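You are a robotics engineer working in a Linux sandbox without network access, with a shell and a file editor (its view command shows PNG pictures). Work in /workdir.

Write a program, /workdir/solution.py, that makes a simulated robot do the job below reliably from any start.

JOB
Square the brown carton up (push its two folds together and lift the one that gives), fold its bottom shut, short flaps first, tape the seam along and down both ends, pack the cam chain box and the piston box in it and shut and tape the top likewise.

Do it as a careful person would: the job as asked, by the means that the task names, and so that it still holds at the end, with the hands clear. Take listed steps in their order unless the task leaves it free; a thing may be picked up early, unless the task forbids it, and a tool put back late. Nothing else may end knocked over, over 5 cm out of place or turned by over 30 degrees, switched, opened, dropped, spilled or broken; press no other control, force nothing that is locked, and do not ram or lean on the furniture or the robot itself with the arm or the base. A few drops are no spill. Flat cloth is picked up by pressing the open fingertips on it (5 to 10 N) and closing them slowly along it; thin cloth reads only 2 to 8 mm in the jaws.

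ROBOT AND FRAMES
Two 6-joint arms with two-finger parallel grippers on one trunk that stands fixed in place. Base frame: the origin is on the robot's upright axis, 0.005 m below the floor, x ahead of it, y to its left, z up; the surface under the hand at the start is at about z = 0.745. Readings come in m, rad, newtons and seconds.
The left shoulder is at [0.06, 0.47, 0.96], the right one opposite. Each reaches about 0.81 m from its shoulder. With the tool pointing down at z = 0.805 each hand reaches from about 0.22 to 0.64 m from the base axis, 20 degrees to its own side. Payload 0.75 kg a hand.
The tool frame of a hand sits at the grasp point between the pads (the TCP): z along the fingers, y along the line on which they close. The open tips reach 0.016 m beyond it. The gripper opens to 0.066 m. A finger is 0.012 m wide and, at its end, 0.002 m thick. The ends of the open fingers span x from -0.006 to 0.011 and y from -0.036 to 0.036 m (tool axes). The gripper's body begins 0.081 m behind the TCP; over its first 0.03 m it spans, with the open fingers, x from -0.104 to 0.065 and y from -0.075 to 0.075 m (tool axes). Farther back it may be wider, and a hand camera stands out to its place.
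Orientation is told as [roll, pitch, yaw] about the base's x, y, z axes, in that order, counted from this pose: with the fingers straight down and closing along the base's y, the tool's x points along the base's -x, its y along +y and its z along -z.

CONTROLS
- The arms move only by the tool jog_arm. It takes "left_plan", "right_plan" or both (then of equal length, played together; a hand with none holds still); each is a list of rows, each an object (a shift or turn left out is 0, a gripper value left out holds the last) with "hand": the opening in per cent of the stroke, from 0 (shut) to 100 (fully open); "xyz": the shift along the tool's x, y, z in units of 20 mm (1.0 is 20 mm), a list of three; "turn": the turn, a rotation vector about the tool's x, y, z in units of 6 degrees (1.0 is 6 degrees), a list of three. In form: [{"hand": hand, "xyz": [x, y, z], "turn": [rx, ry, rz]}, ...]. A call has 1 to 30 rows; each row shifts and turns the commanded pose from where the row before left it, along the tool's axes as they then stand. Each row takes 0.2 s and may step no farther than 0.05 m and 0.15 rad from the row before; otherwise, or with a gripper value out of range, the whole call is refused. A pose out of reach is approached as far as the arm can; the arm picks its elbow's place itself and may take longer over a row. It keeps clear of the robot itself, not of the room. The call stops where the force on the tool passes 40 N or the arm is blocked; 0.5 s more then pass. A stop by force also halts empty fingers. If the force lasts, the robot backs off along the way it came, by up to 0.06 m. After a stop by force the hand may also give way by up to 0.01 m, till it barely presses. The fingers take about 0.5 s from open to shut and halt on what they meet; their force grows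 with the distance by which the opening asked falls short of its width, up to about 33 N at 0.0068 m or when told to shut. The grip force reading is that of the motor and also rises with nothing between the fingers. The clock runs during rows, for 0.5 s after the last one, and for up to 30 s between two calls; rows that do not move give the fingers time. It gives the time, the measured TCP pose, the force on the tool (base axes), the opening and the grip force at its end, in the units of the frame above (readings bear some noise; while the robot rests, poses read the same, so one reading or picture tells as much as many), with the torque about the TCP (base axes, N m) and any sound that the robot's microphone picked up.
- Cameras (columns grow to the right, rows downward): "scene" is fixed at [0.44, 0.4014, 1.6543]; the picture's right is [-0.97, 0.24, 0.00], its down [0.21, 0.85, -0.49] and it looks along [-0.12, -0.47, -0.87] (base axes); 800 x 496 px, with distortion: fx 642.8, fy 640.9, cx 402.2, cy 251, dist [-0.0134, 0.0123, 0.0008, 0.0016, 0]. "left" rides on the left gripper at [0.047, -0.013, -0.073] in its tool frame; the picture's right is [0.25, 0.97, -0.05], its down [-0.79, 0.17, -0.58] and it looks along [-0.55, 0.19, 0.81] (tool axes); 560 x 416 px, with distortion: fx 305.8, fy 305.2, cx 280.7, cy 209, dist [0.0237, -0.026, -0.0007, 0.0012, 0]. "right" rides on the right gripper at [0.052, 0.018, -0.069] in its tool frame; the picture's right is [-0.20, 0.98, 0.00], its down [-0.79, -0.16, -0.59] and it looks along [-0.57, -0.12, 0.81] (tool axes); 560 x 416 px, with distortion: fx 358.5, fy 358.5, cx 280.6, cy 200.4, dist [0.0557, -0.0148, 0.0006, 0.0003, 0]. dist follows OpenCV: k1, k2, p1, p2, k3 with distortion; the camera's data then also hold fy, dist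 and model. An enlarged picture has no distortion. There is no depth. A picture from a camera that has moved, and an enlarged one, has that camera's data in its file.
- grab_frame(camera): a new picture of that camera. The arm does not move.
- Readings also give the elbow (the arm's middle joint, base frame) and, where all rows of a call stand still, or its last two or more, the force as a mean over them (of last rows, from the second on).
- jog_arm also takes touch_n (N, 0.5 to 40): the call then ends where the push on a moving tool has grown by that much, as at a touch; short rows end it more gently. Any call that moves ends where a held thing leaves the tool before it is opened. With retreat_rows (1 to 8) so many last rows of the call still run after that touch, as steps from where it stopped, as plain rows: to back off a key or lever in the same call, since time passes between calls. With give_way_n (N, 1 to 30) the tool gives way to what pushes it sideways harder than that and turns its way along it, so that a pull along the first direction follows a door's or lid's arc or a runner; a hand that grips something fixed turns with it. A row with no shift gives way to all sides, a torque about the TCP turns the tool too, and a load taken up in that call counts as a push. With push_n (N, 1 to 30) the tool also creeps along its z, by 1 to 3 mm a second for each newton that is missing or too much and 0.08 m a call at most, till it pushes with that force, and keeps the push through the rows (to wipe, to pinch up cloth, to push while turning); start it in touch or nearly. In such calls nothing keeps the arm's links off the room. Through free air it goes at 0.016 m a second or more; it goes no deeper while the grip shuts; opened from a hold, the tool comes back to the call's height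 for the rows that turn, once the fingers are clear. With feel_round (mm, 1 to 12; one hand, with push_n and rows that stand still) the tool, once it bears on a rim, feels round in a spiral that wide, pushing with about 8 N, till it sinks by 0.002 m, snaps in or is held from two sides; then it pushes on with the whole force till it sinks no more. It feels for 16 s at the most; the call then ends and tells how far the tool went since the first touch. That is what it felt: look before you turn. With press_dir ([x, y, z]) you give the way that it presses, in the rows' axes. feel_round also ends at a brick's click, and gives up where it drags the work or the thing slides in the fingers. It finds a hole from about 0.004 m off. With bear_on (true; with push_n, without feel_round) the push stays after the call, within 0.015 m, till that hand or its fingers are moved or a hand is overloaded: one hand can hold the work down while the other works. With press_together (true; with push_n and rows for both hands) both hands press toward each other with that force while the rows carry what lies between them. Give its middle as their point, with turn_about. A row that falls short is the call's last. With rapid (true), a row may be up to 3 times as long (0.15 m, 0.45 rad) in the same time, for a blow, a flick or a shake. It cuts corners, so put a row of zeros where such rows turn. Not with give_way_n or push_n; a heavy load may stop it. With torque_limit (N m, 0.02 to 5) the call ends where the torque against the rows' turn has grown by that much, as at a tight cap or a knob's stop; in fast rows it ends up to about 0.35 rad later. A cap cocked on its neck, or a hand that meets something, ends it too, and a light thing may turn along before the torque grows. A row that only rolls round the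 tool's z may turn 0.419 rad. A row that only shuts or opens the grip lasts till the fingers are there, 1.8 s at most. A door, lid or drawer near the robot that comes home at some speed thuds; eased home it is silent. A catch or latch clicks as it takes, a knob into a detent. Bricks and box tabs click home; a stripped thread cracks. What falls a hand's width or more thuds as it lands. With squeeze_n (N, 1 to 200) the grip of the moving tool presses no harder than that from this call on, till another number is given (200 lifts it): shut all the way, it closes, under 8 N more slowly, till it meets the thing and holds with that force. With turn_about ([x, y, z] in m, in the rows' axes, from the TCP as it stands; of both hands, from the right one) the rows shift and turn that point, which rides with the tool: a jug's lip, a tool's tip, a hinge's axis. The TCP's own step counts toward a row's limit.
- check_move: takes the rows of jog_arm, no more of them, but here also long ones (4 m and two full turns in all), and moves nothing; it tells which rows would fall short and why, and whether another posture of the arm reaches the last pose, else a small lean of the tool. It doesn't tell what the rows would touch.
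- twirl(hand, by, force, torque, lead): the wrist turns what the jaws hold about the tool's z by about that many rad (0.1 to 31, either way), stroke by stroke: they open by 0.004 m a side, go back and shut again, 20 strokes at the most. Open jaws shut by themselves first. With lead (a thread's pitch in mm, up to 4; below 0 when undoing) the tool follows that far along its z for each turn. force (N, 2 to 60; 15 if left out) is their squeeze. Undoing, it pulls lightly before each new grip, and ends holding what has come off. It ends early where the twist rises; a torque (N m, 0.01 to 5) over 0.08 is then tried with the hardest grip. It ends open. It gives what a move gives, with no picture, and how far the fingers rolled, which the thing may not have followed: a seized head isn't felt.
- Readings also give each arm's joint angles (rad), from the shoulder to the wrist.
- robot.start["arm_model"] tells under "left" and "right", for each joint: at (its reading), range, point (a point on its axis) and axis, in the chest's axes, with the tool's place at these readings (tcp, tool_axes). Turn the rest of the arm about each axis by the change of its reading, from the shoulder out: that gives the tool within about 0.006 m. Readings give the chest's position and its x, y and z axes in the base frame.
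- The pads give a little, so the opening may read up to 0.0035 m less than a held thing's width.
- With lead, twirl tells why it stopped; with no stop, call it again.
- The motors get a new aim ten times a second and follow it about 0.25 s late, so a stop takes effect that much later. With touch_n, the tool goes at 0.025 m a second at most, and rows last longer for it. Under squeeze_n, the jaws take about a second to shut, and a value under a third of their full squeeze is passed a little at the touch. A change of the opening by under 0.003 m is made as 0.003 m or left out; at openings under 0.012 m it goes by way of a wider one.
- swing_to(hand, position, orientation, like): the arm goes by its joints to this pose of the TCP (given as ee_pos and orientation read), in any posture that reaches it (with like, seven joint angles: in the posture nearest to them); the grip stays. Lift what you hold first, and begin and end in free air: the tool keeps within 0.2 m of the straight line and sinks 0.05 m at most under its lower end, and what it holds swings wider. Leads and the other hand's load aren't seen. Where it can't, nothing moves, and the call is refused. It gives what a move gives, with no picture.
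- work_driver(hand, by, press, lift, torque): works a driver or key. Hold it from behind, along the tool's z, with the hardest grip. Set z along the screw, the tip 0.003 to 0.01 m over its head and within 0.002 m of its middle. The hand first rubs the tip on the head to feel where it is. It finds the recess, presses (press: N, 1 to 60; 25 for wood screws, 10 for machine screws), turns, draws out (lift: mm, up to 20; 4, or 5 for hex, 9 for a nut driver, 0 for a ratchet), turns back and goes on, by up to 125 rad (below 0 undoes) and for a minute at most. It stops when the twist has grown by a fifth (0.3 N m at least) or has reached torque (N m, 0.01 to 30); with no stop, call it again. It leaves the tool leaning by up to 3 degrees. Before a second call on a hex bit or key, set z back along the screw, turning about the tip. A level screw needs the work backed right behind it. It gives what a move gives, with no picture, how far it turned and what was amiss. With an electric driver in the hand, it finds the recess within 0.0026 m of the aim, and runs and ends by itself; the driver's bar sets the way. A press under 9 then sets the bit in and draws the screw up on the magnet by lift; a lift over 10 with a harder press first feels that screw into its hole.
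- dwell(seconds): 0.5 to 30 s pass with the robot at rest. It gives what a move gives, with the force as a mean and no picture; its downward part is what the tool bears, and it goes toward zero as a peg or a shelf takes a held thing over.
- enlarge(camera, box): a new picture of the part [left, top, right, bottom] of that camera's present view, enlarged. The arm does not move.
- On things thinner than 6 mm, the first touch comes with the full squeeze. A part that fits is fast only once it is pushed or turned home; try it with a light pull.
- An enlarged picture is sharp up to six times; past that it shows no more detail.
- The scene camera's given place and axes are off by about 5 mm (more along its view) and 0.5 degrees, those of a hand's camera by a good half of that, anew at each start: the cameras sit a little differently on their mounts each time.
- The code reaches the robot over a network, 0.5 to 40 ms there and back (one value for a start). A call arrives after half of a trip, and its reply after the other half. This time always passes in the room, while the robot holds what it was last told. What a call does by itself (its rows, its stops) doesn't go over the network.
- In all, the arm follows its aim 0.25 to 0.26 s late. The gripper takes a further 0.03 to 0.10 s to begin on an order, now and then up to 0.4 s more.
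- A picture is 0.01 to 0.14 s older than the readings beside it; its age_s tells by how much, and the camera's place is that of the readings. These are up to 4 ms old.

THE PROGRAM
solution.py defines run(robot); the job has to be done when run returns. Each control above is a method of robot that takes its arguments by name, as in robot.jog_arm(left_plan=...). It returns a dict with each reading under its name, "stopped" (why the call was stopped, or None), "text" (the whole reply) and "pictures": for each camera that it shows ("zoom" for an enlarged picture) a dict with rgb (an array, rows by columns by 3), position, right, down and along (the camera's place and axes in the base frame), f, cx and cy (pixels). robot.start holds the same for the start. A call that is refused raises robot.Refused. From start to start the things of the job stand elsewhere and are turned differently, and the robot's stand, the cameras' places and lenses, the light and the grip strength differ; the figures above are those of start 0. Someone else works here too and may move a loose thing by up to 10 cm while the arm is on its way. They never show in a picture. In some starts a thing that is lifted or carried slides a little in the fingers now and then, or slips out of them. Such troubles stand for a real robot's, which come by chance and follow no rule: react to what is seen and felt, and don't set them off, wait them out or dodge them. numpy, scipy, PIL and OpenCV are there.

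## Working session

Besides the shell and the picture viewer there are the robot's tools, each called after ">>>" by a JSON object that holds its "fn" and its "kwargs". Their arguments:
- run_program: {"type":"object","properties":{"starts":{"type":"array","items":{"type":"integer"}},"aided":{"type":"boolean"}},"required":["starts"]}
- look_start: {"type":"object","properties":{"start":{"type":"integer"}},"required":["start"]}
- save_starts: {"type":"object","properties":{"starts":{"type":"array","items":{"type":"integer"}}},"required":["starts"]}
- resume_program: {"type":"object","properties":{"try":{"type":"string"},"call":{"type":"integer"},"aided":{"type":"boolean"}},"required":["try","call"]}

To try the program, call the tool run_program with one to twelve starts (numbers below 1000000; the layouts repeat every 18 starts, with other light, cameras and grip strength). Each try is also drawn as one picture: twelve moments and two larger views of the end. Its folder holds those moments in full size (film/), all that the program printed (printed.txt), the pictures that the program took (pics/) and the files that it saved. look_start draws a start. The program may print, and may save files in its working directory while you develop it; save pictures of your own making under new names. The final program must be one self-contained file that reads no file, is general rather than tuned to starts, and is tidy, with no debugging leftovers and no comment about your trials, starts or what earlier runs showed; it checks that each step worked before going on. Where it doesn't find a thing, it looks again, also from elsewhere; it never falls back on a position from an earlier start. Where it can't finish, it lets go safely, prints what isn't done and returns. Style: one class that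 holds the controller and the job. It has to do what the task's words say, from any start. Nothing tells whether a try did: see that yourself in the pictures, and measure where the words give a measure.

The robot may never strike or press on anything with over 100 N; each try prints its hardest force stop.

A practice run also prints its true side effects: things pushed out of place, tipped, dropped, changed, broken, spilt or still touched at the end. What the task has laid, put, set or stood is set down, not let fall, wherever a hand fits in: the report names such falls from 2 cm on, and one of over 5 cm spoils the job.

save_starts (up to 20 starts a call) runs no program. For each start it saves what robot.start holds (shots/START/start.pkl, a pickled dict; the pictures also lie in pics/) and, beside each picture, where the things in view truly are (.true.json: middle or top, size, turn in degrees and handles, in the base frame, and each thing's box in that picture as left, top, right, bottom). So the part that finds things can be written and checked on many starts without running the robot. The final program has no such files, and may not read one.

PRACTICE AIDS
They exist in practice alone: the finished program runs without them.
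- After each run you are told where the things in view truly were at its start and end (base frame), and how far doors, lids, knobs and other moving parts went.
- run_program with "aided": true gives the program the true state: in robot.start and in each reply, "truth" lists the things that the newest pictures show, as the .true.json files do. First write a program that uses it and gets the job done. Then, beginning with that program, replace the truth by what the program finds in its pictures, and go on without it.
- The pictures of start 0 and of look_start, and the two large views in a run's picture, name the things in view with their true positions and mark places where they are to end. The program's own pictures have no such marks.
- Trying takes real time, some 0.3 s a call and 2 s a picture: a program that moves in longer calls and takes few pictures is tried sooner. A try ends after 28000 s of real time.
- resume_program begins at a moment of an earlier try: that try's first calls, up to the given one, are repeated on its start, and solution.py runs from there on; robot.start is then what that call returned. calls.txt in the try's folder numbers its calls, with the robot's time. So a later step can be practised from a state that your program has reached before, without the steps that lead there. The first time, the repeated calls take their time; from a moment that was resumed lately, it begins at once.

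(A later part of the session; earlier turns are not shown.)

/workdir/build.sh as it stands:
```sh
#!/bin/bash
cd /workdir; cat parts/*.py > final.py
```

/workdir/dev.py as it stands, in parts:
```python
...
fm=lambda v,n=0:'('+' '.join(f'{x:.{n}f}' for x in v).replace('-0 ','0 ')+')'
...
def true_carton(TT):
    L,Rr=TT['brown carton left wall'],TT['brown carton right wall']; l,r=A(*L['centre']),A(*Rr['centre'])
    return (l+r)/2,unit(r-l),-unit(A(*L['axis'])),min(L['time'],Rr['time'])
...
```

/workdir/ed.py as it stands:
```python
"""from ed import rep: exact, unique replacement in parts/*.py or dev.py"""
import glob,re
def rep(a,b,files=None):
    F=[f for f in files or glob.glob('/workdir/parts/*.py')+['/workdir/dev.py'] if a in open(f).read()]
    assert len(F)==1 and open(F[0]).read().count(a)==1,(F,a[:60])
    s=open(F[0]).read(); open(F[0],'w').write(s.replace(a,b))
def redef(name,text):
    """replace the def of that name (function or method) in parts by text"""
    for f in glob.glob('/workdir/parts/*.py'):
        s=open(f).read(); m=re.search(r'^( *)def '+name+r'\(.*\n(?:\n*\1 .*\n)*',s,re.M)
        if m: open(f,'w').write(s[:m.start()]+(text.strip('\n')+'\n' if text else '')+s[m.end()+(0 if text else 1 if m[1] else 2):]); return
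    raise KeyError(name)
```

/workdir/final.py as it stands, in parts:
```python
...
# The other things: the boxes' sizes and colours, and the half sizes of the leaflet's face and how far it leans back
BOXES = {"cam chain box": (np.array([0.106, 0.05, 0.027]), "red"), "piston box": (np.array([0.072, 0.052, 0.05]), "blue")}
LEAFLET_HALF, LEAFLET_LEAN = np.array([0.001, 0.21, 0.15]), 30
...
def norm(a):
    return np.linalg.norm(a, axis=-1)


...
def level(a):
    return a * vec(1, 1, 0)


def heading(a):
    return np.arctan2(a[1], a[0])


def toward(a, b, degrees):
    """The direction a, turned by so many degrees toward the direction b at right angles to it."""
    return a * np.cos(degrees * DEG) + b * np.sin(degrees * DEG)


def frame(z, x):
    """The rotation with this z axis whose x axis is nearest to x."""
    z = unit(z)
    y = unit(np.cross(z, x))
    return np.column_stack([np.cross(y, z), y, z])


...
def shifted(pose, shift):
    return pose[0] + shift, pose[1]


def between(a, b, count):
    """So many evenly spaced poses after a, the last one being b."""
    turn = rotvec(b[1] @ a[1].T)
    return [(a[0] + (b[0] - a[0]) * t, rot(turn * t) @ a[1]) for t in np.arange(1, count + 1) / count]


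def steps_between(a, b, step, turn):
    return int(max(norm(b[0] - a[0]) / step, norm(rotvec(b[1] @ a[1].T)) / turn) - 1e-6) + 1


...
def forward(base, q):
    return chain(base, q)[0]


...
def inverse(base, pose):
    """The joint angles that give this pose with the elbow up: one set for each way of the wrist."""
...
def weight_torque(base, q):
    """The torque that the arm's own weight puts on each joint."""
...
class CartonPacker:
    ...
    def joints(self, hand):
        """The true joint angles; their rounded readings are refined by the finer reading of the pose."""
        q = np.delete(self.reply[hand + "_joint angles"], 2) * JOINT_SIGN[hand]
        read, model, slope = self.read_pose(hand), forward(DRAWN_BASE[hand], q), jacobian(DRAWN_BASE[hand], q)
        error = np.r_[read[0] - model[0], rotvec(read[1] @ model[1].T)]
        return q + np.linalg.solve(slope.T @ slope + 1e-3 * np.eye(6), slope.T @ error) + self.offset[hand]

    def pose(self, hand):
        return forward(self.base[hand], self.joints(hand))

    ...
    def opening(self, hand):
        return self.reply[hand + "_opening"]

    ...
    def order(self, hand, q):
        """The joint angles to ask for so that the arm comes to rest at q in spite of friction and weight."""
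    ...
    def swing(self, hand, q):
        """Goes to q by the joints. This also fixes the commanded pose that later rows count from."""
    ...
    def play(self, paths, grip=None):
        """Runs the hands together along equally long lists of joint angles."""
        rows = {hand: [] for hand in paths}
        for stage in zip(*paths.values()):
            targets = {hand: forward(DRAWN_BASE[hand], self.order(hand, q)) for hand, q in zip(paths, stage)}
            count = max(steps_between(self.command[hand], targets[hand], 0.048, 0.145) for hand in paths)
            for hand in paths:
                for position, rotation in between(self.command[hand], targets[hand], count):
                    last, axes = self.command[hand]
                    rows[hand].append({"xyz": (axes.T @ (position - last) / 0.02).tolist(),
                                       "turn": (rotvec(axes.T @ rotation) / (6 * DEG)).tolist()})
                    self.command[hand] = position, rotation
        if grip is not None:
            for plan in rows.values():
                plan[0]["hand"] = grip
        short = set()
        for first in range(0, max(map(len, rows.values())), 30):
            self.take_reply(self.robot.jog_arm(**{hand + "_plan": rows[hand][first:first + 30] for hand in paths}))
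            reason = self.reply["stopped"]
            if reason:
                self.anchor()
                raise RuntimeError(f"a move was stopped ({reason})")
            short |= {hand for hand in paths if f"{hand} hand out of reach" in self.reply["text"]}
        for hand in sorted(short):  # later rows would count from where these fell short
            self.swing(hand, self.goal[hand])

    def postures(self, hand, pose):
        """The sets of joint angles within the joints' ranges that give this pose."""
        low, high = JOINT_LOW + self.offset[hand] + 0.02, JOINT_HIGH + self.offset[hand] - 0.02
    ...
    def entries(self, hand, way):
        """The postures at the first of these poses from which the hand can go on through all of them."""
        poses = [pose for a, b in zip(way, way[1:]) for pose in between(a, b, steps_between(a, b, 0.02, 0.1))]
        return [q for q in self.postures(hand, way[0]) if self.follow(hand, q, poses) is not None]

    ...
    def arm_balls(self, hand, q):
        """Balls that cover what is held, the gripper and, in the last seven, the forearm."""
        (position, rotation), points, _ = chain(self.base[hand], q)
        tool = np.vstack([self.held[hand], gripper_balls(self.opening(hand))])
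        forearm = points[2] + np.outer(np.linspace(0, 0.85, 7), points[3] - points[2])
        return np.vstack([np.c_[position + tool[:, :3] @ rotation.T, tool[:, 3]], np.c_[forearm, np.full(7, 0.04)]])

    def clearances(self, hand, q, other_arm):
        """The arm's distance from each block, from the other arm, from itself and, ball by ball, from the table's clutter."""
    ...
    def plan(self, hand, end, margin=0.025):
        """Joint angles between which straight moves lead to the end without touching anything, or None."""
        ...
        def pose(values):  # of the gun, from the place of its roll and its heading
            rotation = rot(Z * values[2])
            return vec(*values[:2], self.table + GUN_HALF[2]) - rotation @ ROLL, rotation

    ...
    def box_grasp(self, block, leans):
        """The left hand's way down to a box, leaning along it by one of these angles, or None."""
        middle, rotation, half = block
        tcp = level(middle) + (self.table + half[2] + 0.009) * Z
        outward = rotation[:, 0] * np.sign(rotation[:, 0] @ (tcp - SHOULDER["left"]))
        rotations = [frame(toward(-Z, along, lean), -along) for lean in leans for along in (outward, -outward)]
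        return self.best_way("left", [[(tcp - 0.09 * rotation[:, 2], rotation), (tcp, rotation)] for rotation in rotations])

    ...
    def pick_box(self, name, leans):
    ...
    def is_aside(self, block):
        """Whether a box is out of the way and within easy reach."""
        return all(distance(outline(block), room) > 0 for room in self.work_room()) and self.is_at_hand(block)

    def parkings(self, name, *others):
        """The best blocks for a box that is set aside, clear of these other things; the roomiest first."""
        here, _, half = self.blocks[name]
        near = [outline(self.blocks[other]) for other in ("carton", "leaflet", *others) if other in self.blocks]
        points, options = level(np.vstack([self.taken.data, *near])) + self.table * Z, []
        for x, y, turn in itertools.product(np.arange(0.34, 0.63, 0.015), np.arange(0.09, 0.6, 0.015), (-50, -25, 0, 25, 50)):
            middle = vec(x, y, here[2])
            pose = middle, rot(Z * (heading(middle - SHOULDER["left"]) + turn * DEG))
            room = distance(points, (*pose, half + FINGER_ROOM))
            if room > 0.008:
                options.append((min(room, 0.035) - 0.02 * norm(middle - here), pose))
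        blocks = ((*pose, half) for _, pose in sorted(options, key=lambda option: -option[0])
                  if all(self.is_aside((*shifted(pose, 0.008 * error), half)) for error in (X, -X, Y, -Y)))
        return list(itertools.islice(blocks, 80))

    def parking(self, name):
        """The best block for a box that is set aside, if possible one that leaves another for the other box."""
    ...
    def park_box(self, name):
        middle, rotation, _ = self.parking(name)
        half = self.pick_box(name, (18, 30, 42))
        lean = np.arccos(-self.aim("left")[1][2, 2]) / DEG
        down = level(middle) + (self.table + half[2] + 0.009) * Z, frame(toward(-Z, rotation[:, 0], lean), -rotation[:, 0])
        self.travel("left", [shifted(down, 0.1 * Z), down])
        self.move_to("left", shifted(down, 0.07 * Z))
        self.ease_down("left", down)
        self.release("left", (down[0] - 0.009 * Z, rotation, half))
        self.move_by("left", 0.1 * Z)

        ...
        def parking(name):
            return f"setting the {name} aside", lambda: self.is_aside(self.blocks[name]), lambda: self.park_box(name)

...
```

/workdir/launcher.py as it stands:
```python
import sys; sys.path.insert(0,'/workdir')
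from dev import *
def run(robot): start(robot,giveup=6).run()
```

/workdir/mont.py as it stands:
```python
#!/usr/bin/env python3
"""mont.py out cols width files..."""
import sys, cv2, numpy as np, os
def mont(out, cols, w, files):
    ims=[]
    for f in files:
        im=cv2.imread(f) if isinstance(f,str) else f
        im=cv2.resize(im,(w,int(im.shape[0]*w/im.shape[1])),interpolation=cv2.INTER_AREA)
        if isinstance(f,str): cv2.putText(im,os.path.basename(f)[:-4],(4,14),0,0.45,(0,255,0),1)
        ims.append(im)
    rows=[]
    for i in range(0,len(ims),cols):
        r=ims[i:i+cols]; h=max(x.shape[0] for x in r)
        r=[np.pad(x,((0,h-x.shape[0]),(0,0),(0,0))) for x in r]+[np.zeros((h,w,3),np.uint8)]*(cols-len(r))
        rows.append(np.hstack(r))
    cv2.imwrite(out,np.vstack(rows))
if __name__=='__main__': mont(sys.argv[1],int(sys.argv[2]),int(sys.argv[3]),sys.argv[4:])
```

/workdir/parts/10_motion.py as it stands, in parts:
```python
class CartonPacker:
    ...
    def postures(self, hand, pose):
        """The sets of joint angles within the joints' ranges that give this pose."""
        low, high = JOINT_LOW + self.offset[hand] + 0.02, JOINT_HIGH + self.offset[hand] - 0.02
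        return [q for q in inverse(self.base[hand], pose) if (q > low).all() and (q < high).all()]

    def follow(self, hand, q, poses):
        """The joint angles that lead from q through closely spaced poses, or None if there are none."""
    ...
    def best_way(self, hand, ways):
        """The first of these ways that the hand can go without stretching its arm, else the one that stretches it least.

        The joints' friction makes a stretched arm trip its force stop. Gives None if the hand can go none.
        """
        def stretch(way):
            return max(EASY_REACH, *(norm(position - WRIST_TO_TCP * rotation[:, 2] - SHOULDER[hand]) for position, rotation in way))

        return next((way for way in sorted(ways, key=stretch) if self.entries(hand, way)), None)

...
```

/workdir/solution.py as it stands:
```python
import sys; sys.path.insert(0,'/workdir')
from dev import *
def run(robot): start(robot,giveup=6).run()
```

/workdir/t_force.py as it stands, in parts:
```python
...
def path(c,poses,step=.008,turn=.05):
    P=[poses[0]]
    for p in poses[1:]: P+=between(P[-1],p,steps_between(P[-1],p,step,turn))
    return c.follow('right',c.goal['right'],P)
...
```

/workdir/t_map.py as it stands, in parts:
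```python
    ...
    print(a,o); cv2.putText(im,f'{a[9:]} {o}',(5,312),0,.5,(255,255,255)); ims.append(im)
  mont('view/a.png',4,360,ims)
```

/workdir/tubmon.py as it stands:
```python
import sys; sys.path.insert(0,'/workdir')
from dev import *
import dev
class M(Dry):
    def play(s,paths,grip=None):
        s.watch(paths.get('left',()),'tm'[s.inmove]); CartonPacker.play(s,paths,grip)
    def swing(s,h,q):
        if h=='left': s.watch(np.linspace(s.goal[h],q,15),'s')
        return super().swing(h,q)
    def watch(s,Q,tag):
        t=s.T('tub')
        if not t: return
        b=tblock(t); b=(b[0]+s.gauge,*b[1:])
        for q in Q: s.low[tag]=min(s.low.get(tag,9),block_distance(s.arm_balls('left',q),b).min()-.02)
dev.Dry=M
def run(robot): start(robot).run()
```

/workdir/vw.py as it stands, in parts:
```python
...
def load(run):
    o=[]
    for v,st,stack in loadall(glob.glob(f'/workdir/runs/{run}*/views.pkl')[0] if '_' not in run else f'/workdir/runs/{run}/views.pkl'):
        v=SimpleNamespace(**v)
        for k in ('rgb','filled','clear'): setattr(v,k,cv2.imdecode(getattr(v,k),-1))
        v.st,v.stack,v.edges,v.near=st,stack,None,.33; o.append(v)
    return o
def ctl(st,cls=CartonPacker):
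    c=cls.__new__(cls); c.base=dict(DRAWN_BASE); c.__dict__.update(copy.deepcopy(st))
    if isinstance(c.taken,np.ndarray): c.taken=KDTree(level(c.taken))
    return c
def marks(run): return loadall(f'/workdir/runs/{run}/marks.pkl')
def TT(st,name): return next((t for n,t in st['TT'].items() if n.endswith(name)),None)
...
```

```bash
cd /workdir && python3 - <<'E'
from vw import *
S=pickle.load(open('/tmp/s103.pkl','rb')); ims=[]
for i in (8,9,10,11,12):
    v,st,stack=S[i]; im=cv2.imdecode(v['rgb'],-1)[...,::-1].copy(); cv2.putText(im,f"{i} {st['reply']['time_s']}",(5,25),0,.8,(0,255,255),2); ims.append(im)
    c=ctl(st); t=TT(st,'chain box'); print(i,v['camera'],t['centre'],t.get('tilt'),t['time'],fm(c.pose('left')[0]*1e3),c.opening('left'),fm(true_carton(st['TT'])[0]*1e3),heading(true_carton(st['TT'])[1])/D,fm(c.middle*1e3),heading(c.u)/D)
mont('view/a.png',3,520,ims)
E
cat > t_lay.py <<'E'
from vw import *
for d in sorted(glob.glob('runs/099_*')+glob.glob('runs/093_*')):
    g=open(d+'/views.pkl','rb'); o=''
    while True:
        try: v,st,stack=pickle.load(g)
        except EOFError: break
        if stack[-5:-3]==['lay_in','confirm'] and v['camera']=='scene':
            c=ctl(st); q=c.goal['left']; p=c.aim('left'); o+=f" | G{weight_torque(c.base['left'],q)[1]:.1f} r{norm(level(p[0]-SHOULDER['left'])):.3f} w{norm(p[0]-.2*p[1][:,2]-SHOULDER['left']):.3f} lag{c.lag('left')[2]*1e3:.0f} {fm(st['reply']['left_wrist_force'])}"
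    print(d[5:],o)
E
python3 t_lay.py
```

```text
8 left [0.333, 0.404, 0.757] 0 1110.0 (317 411 795) 0.0655 (393 -78 796) -47.48955292199916 (394 -73 797) -46.585208058301795
9 scene [0.333, 0.404, 0.757] 0 1110.0 (317 411 795) 0.0655 (393 -78 796) -47.48955292199916 (394 -73 797) -46.585208058301795
10 right [0.407, -0.045, 0.957] 28 1127.7 (404 -38 962) 0.0497 (344 -168 796) -45.99924367025729 (394 -73 797) -46.585208058301795
11 scene [0.407, -0.045, 0.957] 28 1127.7 (404 -38 962) 0.0497 (344 -168 796) -45.99924367025729 (394 -73 797) -46.585208058301795
12 scene [0.407, -0.045, 0.956] 28 1127.7 (404 -38 962) 0.0497 (344 -168 796) -45.99924367025729 (394 -73 797) -46.585208058301795
093_start70  | G8.0 r0.613 w0.537 lag-2 (-8 20 -4) | G7.8 r0.625 w0.527 lag-5 (2 -1 5)
093_start71  | G8.0 r0.615 w0.532 lag-1 (-8 20 -4) | G7.8 r0.625 w0.520 lag-1 (1 -1 3)
093_start72  | G7.8 r0.599 w0.526 lag-3 (1 -3 4) | G7.5 r0.612 w0.513 lag-4 (2 -2 4)
093_start73 
093_start74  | G7.9 r0.607 w0.529 lag-3 (-8 21 -5) | G7.7 r0.618 w0.517 lag-5 (-9 19 -4)
093_start75  | G8.0 r0.613 w0.533 lag-2 (-9 22 -4) | G7.8 r0.624 w0.521 lag-3 (3 -5 6)
093_start76  | G7.9 r0.609 w0.533 lag-3 (1 -5 4) | G7.7 r0.621 w0.521 lag-10 (-8 12 -3)
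093_start77  | G8.0 r0.612 w0.535 lag-3 (-8 21 -5) | G7.8 r0.624 w0.523 lag-5 (1 -3 -1)
093_start78  | G8.0 r0.613 w0.537 lag-5 (-8 21 -6) | G7.8 r0.624 w0.525 lag-11 (-13 20 -6)
093_start79  | G8.0 r0.611 w0.536 lag-1 (-10 21 -5) | G7.7 r0.623 w0.525 lag-1 (-1 2 1)
093_start83  | G8.0 r0.613 w0.533 lag-3 (-10 21 -5) | G7.7 r0.623 w0.521 lag-3 (-12 16 -4)
093_start84  | G8.0 r0.613 w0.535 lag-2 (-8 20 -5) | G7.8 r0.625 w0.524 lag-0 (-11 17 -5)
099_start102  | G8.0 r0.612 w0.534 lag-5 (-3 8 1) | G7.8 r0.623 w0.522 lag-3 (1 0 4)
099_start103  | G8.0 r0.612 w0.536 lag-29 (1 -1 -10)
099_start104  | G8.0 r0.613 w0.539 lag-3 (-8 19 -6) | G7.7 r0.624 w0.527 lag-3 (-11 18 -5)
099_start105  | G8.0 r0.614 w0.532 lag-4 (2 -2 3) | G7.8 r0.627 w0.522 lag-2 (-10 16 -4)
099_start106  | G7.9 r0.613 w0.536 lag-1 (-8 19 -5) | G7.7 r0.623 w0.525 lag-4 (2 -2 5)
099_start107  | G8.0 r0.613 w0.531 lag-1 (-6 16 -2) | G7.8 r0.624 w0.519 lag-5 (0 -1 2)
099_start108  | G7.8 r0.598 w0.526 lag-1 (-5 18 -3) | G7.5 r0.611 w0.512 lag-2 (0 -2 3)
099_start109  | G8.0 r0.613 w0.537 lag-2 (-8 20 -4) | G7.7 r0.624 w0.526 lag-4 (1 -2 3)
099_start110  | G7.9 r0.606 w0.530 lag-3 (-7 22 -5) | G7.7 r0.618 w0.517 lag-1 (-5 11 -0)
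099_start114  | G8.0 r0.613 w0.536 lag-1 (1 -3 6) | G7.8 r0.623 w0.524 lag-2 (1 -1 3)
099_start116  | G8.0 r0.614 w0.540 lag-1 (-9 24 -5) | G7.8 r0.625 w0.527 lag-3 (2 -3 3)
099_start117  | G8.0 r0.614 w0.536 lag-4 (3 -4 3) | G7.8 r0.625 w0.525 lag-5 (3 -3 4)
```

View /workdir/view/a.png

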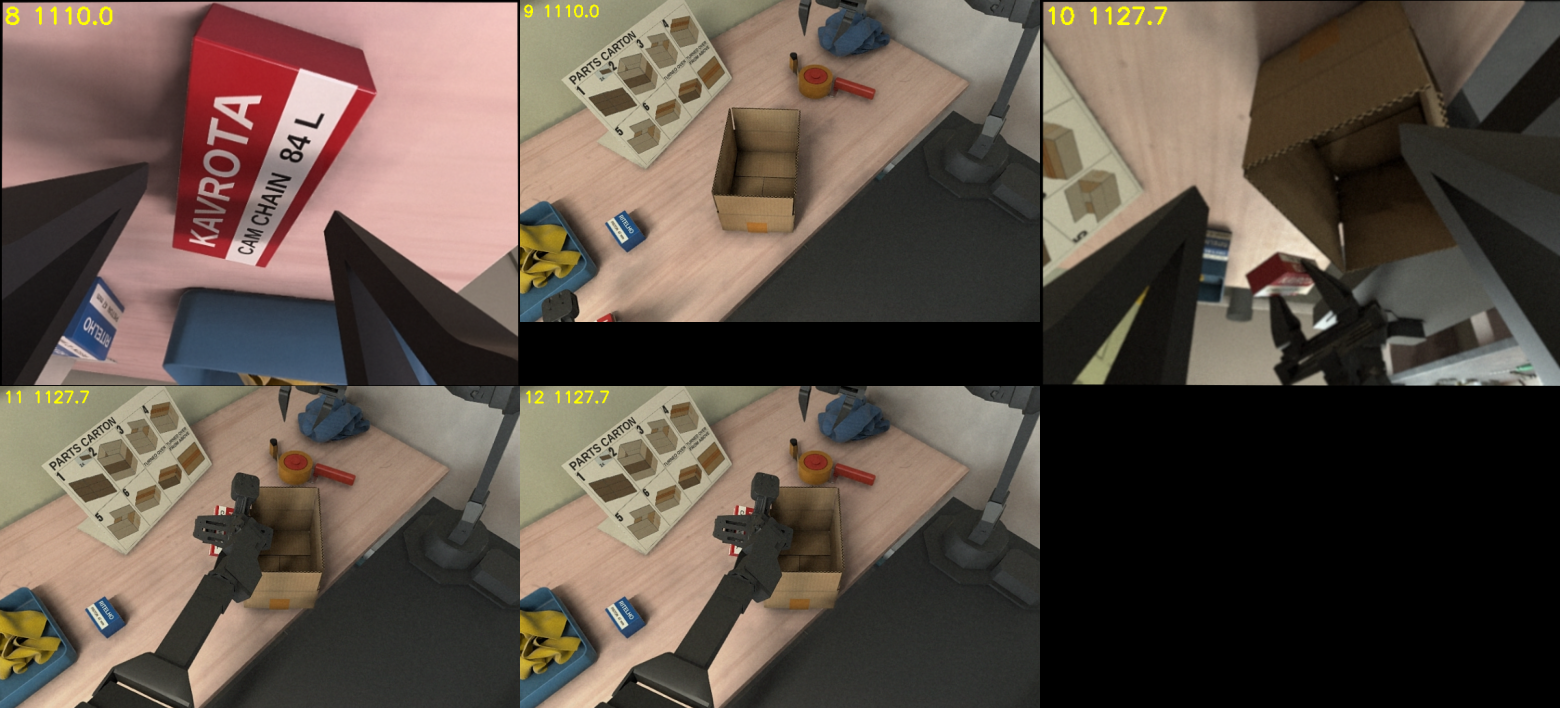

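```bash
cd /workdir && python3 - <<'E'
from vw import *
S=pickle.load(open('/tmp/s103.pkl','rb'))
k=[i for i,(v,st,stack) in enumerate(S) if 'park_box' in stack and v['camera']=='scene']
v,st,stack=S[k[0]+1]; c=ctl(st); print(stack[-6:])
way=c.box_grasp(c.blocks['cam chain box'],(18,30,42)); print(fm(way[0][0]*1e3),way[0][1].round(2),fm(c.goal['left']/D))
oa=c.arm_balls('right',c.goal['right'])
for q in c.entries('left',way):
    print(fm(q/D),list(c.blocks),fm(c.clearances('left',q,oa)*1e3))
    t=time.time(); print(c.plan('left',q),time.time()-t)
    T=c.taken; c.taken=None; print(c.plan('left',q)); c.taken=T
for lean in (18,30):
    m,R,h=c.blocks['cam chain box']; o=R[:,0]*np.sign(R[0,0]); Rr=frame(toward(-Z,o,lean),-o); tcp=level(m)+(c.table+h[2]+.009)*Z
    for s in (0,.03,.06,.09): print(lean,[fm(q/D) for q in inverse(c.base['left'],(tcp-s*Rr[:,2],Rr))])
P=c.taken.data; print([round(P[(abs(P[:,1]-y)<.004)&(P[:,0]<.4)][:,0].max(),2) for y in np.arange(0,.7,.1)])
E
```

```text
['attempt', 'attempt', 'f', 'snap', 'view_from', 'stack']
(262 421 833) [[-0.72  0.23  0.65]
 [ 0.17  0.97 -0.15]
 [-0.67 -0.   -0.74]] (8 -15 135 -23 69 -9)
(-16 -17 176 -5 -21 3) ['deck', 'table', 'carton', 'leaflet', 'left clutter', 'right clutter', 'piston box', 'gun', 'cam chain box'] (1 72 321 477 19 1017 244 836 46 659 103 -36 63 56 56 47 54 39 57 34 66 35 52 78 72 71 63 68 54 70 46 75 41 56 80 80 80 80 81 81 82 69 69 69 69 69 69 70 82 144 138 23 23 99 129)
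None 0.7925457954406738
None
18 ['(-14 11 151 102 0 -103)', '(-14 11 151 -78 0 77)']
18 ['(-14 2 153 4 7 -5)', '(-14 2 153 -176 -7 175)']
18 ['(-14 -7 153 2 16 -3)', '(-14 -7 153 -178 -16 177)']
18 ['(-14 -15 153 1 24 -2)', '(-14 -15 153 -179 -24 178)']
30 ['(-14 14 159 178 22 -179)', '(-14 14 159 -2 -22 1)']
30 ['(-15 3 162 177 15 -178)', '(-15 3 162 -3 -15 2)']
30 ['(-15 -9 164 171 5 -172)', '(-15 -9 164 -9 -5 8)']
30 ['(-15 -21 165 9 6 -10)', '(-15 -21 165 -171 -6 170)']
[np.float64(0.21), np.float64(0.21), np.float64(0.21), np.float64(0.2), np.float64(0.2), np.float64(0.2), np.float64(0.39)]
```

```bash
cd /workdir && grep -oh "SHORT:[^ ]*" runs/08[67]_*/log.txt runs/09[39]_*/log.txt | sed 's/[0-9]\{3,4\}:/:/' | awk -F: '{k=$2":"$3":"$4; n[k]++; if($5>m[k])m[k]=$5; if($6>a[k])a[k]=$6} END{for(k in n)print k,n[k],m[k],a[k]}'; cat t_park.py; python3 - <<'E'
from ed import *
redef('entries','''    def entries(self, hand, way, bend=0):
        """The postures from which the hand can go through all these poses, with its wrist bent at least so much."""
        poses = way[:1] + [pose for a, b in zip(way, way[1:]) for pose in between(a, b, steps_between(a, b, 0.02, 0.1))]
        paths = filter(None, (self.follow(hand, q, poses) for q in self.postures(hand, way[0])))
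        return [path[0] for path in paths if all(abs(q[4]) >= bend for q in path)]
''')
rep('''        The joints' friction makes a stretched arm trip its force stop. Gives None if the hand can go none.
''','''        The joints' friction makes a stretched arm trip its force stop, and rows fall short where the wrist is
        nearly straight. Gives None if the hand can go none.
''')
rep("if self.entries(hand, way)), None)","if self.entries(hand, way, bend=0.13)), None)")
rep("half = self.pick_box(name, (18, 30, 42))","half = self.pick_box(name, (18, 0, 30, 42))")
E
grep -n -A8 "def entries" parts/10_motion.py
```

```text
l:pick_box:posture 1 15 0.02
"""t_park.py N..: plan view of the table map and the parking places (states from t_survey)"""
from vw import *
ims=[]
for a in sys.argv[1:]:
    c=ctl(marks(a)[0] if '_' in a else pickle.load(open(f'/tmp/st_{a}.pkl','rb')),Dev); c.DRY=False
    im=np.full((330,520,3),255,'u1'); px=lambda P:np.c_[(.75-P[:,1])*500,(.8-P[:,0])*500].astype(int)
    def rect(b,col): cv2.polylines(im,[cv2.convexHull(px(placed(box_shape(b[2]),b)[0][:,0]))],True,col)
    for p in px(c.taken): cv2.circle(im,p,1,(120,120,120),-1)
    for n in ('carton','leaflet',*BOXES): rect(c.blocks[n],(0,160,0))
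    if c.T('tub'): rect(tblock(c.T('tub')),(255,0,0))
    if hasattr(c,'work_room'):
        for b in c.work_room(): rect(b,(0,200,255))
    t=time.time(); o=''
    for n in list(BOXES)[::-1]:
        if not c.is_aside(c.blocks[n]):
            try: c.blocks[n]=b=c.parking(n); rect(b,(0,0,255)); o+=n[0]+fm(b[0][:2]*1e3)
            except RuntimeError as e: o+=str(e)
    cv2.putText(im,f'{a} x{c.bench_x:.3f} {o} {time.time()-t:.0f}s',(5,322),0,.5,(0,0,0)); ims.append(im)
mont('view/a.png',3,480,ims)
148:    def entries(self, hand, way, bend=0):
149-        """The postures from which the hand can go through all these poses, with its wrist bent at least so much."""
150-        poses = way[:1] + [pose for a, b in zip(way, way[1:]) for pose in between(a, b, steps_between(a, b, 0.02, 0.1))]
151-        paths = filter(None, (self.follow(hand, q, poses) for q in self.postures(hand, way[0])))
152-        return [path[0] for path in paths if all(abs(q[4]) >= bend for q in path)]
153-
154-    def best_way(self, hand, ways):
155-        """The first of these ways that the hand can go without stretching its arm, else the one that stretches it least.
156-
```

```bash
cd /workdir && python3 - <<'E'
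from ed import *
rep('''        for hand in sorted(short):  # later rows would count from where these fell short
            self.swing(hand, self.goal[hand])
''','''        for hand in sorted(short):  # later rows would count from where these fell short
            if not self.swing(hand, self.goal[hand]):
                self.goal[hand] = self.joints(hand)
                self.command[hand] = forward(DRAWN_BASE[hand], self.order(hand, self.goal[hand]))
''')
E
cat > t_park2.py <<'E'
"""t_park2.py RUN..: parking places now against those used in the run"""
from vw import *
for d in [d for a in sys.argv[1:] for d in sorted(glob.glob(f'runs/{a}*'))]:
    M=marks(d[5:]); c=ctl(M[0]); old=next((m for m in M if m['corner']>5),M[-1])['blocks']; o=''; t=time.time()
    for n in list(BOXES)[::-1]:
        if not c.is_aside(c.blocks[n]):
            w=c.box_grasp(c.blocks[n],(18,0,30,42)); lean=np.arccos(-w[0][1][2,2])/D
            try: k=len(c.parkings(n,next(b for b in BOXES if b!=n))); c.blocks[n]=b=c.parking(n)
            except RuntimeError as e: o+=' NO ROOM'; continue
            dn=level(b[0])+(c.table+b[2][2]+.009)*Z,frame(toward(-Z,b[1][:,0],lean),-b[1][:,0]); q5=[inverse(c.base['left'],shifted(dn,z*Z))[0][4]/D for z in np.linspace(0,.1,11)]
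            o+=f' | {n[0]} lean{lean:.0f} n{k} q5 {min(q5):.0f} '+fm(b[0][:2]*1e3)+(' was '+fm(old[n][0][:2]*1e3) if norm(old[n][0]-b[0])>.01 else '')
    print(d[5:],int(d.split('start')[1])%18,o,f'{time.time()-t:.0f}s',flush=True)
E
python3 t_park2.py 099 > /tmp/p1.txt & sleep 2; python3 t_park2.py 093; wait; cat /tmp/p1.txt
```

```text
093_start70 16  | p lean18 n48 q5 35 (520 240) | c lean18 n80 q5 12 (355 390) 8s
093_start71 17  | p lean42 n80 q5 22 (565 195) | c lean18 n80 q5 34 (490 315) 7s
093_start72 0  | p lean18 n80 q5 55 (535 135) | c lean18 n80 q5 33 (445 270) 8s
093_start73 1  | p lean42 n80 q5 21 (535 195) | c lean18 n7 q5 31 (520 285) 7s
093_start74 2  | p lean18 n80 q5 42 (490 210) | c lean18 n80 q5 12 (340 330) 6s
093_start75 3  | c lean18 n80 q5 11 (370 375) 3s
093_start76 4  | p lean18 n80 q5 49 (535 195) was (520 195) | c lean18 n80 q5 15 (445 330) 7s
093_start77 5  | p lean18 n58 q5 37 (520 195) | c lean18 n12 q5 18 (430 345) 6s
093_start78 6  | p lean18 n80 q5 57 (610 255) | c lean18 n5 q5 41 (505 240) 6s
093_start79 7  | p lean42 n42 q5 21 (520 270) | c lean18 n2 q5 14 (370 330) 6s
093_start83 11  | p lean18 n80 q5 31 (520 285) 2s
093_start84 12  | c lean18 n80 q5 16 (415 375) 2s
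099_start102 12  | c lean18 n80 q5 13 (370 360) 2s
099_start103 13  | p lean18 n70 q5 34 (520 255) | c lean18 n80 q5 11 (340 405) 7s
099_start104 14  | p lean18 n80 q5 36 (520 225) | c lean18 n80 q5 12 (355 360) 8s
099_start105 15  | p lean18 n80 q5 33 (550 315) | c lean18 n18 q5 54 (580 195) 6s
099_start106 16  | p lean18 n38 q5 55 (580 210) | c lean18 n80 q5 13 (370 390) 7s
099_start107 17  | p lean42 n80 q5 1 (565 285) | c lean18 n80 q5 30 (475 375) 7s
099_start108 0  | p lean18 n80 q5 55 (535 135) | c lean18 n80 q5 34 (445 255) 8s
099_start109 1  | p lean42 n80 q5 21 (520 195) | c lean18 n5 q5 31 (520 285) 6s
099_start110 2  | p lean18 n80 q5 42 (490 210) | c lean18 n80 q5 12 (340 330) 6s
099_start114 6  | p lean18 n80 q5 37 (520 210) | c lean18 n30 q5 11 (340 345) 6s
099_start116 8  | p lean18 n50 q5 55 (580 225) | c lean18 n8 q5 13 (370 405) 6s
099_start117 9  | p lean18 n25 q5 54 (580 225) | c lean18 n80 q5 10 (340 390) 7s
```

```bash
cd /workdir && python3 - <<'E'
from ed import *
rep('''        for x, y, turn in itertools.product(np.arange(0.34, 0.63, 0.015), np.arange(0.09, 0.6, 0.015), (-50, -25, 0, 25, 50)):
''','''        askew = -50, -30, -12, 12, 30, 50  # a box in line with the arm could straighten the wrist
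        for x, y, turn in itertools.product(np.arange(0.34, 0.63, 0.015), np.arange(0.09, 0.6, 0.015), askew):
''')
E
./build.sh; python3 t_park2.py 099 > /tmp/p1.txt & sleep 2; python3 t_park2.py 093 | sed 's/ was ([0-9 ]*)//g'; wait; sed 's/ was ([0-9 ]*)//g' /tmp/p1.txt; python3 t_park2.py 087_start61 087_start60 086_start4 08?_start25 | sed 's/ was ([0-9 ]*)//g'
```

```text
093_start70 16  | p lean18 n62 q5 37 (520 240) | c lean18 n80 q5 7 (355 390) 9s
093_start71 17  | p lean42 n80 q5 26 (565 195) | c lean18 n80 q5 27 (490 300) 7s
093_start72 0  | p lean18 n80 q5 55 (535 135) | c lean18 n80 q5 33 (445 270) 8s
093_start73 1  | p lean42 n80 q5 10 (520 195) | c lean18 n8 q5 30 (535 285) 8s
093_start74 2  | p lean18 n80 q5 42 (490 210) | c lean18 n80 q5 14 (340 330) 7s
093_start75 3  | c lean18 n80 q5 12 (430 360) 3s
093_start76 4  | p lean18 n80 q5 49 (535 195) | c lean18 n80 q5 17 (445 330) 7s
093_start77 5  | p lean18 n71 q5 34 (520 195) | c lean18 n16 q5 20 (430 345) 8s
093_start78 6  | p lean18 n80 q5 57 (610 255) | c lean18 n5 q5 41 (505 240) 6s
093_start79 7  | p lean42 n56 q5 11 (520 210) | c lean18 n2 q5 29 (535 300) 8s
093_start83 11  | p lean18 n80 q5 28 (520 285) 3s
093_start84 12  | c lean18 n80 q5 12 (415 375) 3s
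099_start102 12  | c lean18 n80 q5 8 (370 360) 2s
099_start103 13  | p lean18 n80 q5 36 (520 255) | c lean18 n80 q5 13 (340 405) 8s
099_start104 14  | p lean18 n80 q5 33 (520 225) | c lean18 n80 q5 14 (355 360) 8s
099_start105 15  | p lean18 n80 q5 42 (580 195) | c lean18 n80 q5 36 (505 315) 7s
099_start106 16  | p lean18 n43 q5 55 (580 210) | c lean18 n80 q5 8 (370 390) 8s
099_start107 17  | p lean42 n80 q5 26 (565 210) | c lean18 n80 q5 34 (490 315) 7s
099_start108 0  | p lean18 n80 q5 55 (535 135) | c lean18 n80 q5 34 (445 255) 9s
099_start109 1  | p lean42 n80 q5 11 (520 195) | c lean18 n7 q5 30 (535 285) 7s
099_start110 2  | p lean18 n80 q5 42 (490 210) | c lean18 n80 q5 14 (340 330) 7s
099_start114 6  | p lean18 n80 q5 38 (520 210) | c lean18 n42 q5 13 (340 345) 7s
099_start116 8  | p lean18 n66 q5 55 (580 225) | c lean18 n16 q5 15 (370 405) 7s
099_start117 9  | p lean18 n21 q5 54 (580 225) | c lean18 n80 q5 12 (340 390) 7s
087_start61 7  | p lean42 n74 q5 11 (520 240) | c lean18 n4 q5 15 (355 330) 7s
087_start60 6  | p lean18 n80 q5 38 (520 210) | c lean18 n41 q5 13 (340 345) 6s
086_start40 4  | p lean18 n80 q5 49 (535 195) | c lean18 n80 q5 16 (445 330) 8s
086_start42 6  | p lean18 n80 q5 38 (520 210) | c lean18 n30 q5 14 (340 345) 6s
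086_start43 7  | p lean42 n73 q5 25 (520 195) | c lean18 n9 q5 27 (520 300) was (371 -27) 7s
086_start45 9  | p lean18 n34 q5 46 (580 225) | c lean18 n80 q5 12 (340 390) 8s
086_start47 11  | p lean18 n80 q5 28 (520 285) 2s
086_start48 12  | c lean18 n80 q5 15 (370 360) 3s
```

```bash
cd /workdir; cp tubmon.py solution.py; (python3 dry.py 093_start72 093_start74 093_start78 087_start62 098_start98 087_start63 093_start83 099_start103 093_start79 099_start107) > /tmp/d1.txt 2>&1 & sleep 2; python3 dry.py 087_start64 087_start69 093_start70 093_start71 093_start73 093_start75 093_start76 093_start77 093_start84 086_start50; wait; cat /tmp/d1.txt; cp launcher.py solution.py; rm -rf bak/parts_100; cp -r parts bak/parts_100
```

```text
087_start64 ok 
087_start69 ok 
093_start70 ok 
093_start71 ok 
093_start73 ok setting  m:2;setting  m:3;packP  m:4
093_start75 ok 
093_start76 ok 
093_start77 ok setting  m:-7;packC  m:-2
093_start84 ok 
086_start50 ok 
093_start72 ok up1  s:1
093_start74 ok side  m:2
093_start78 ok up1  m:4;side  m:-19;up2  m:-9
087_start62 ok open_folds  m:-1;side  m:-18;up2  m:-6
098_start98 ok setting  m:-2;open_folds  m:-1;side  m:-19;up2  m:-6;packC  m:4
087_start63 ok open_folds  m:-7;side  m:1
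093_start83 ok up1  m:-17;packC  nolook.l:0
099_start103 ok 
093_start79 ok setting  m:-19;setting  m:-6;packC  m:-0;packP  m:-17
099_start107 ok 
```

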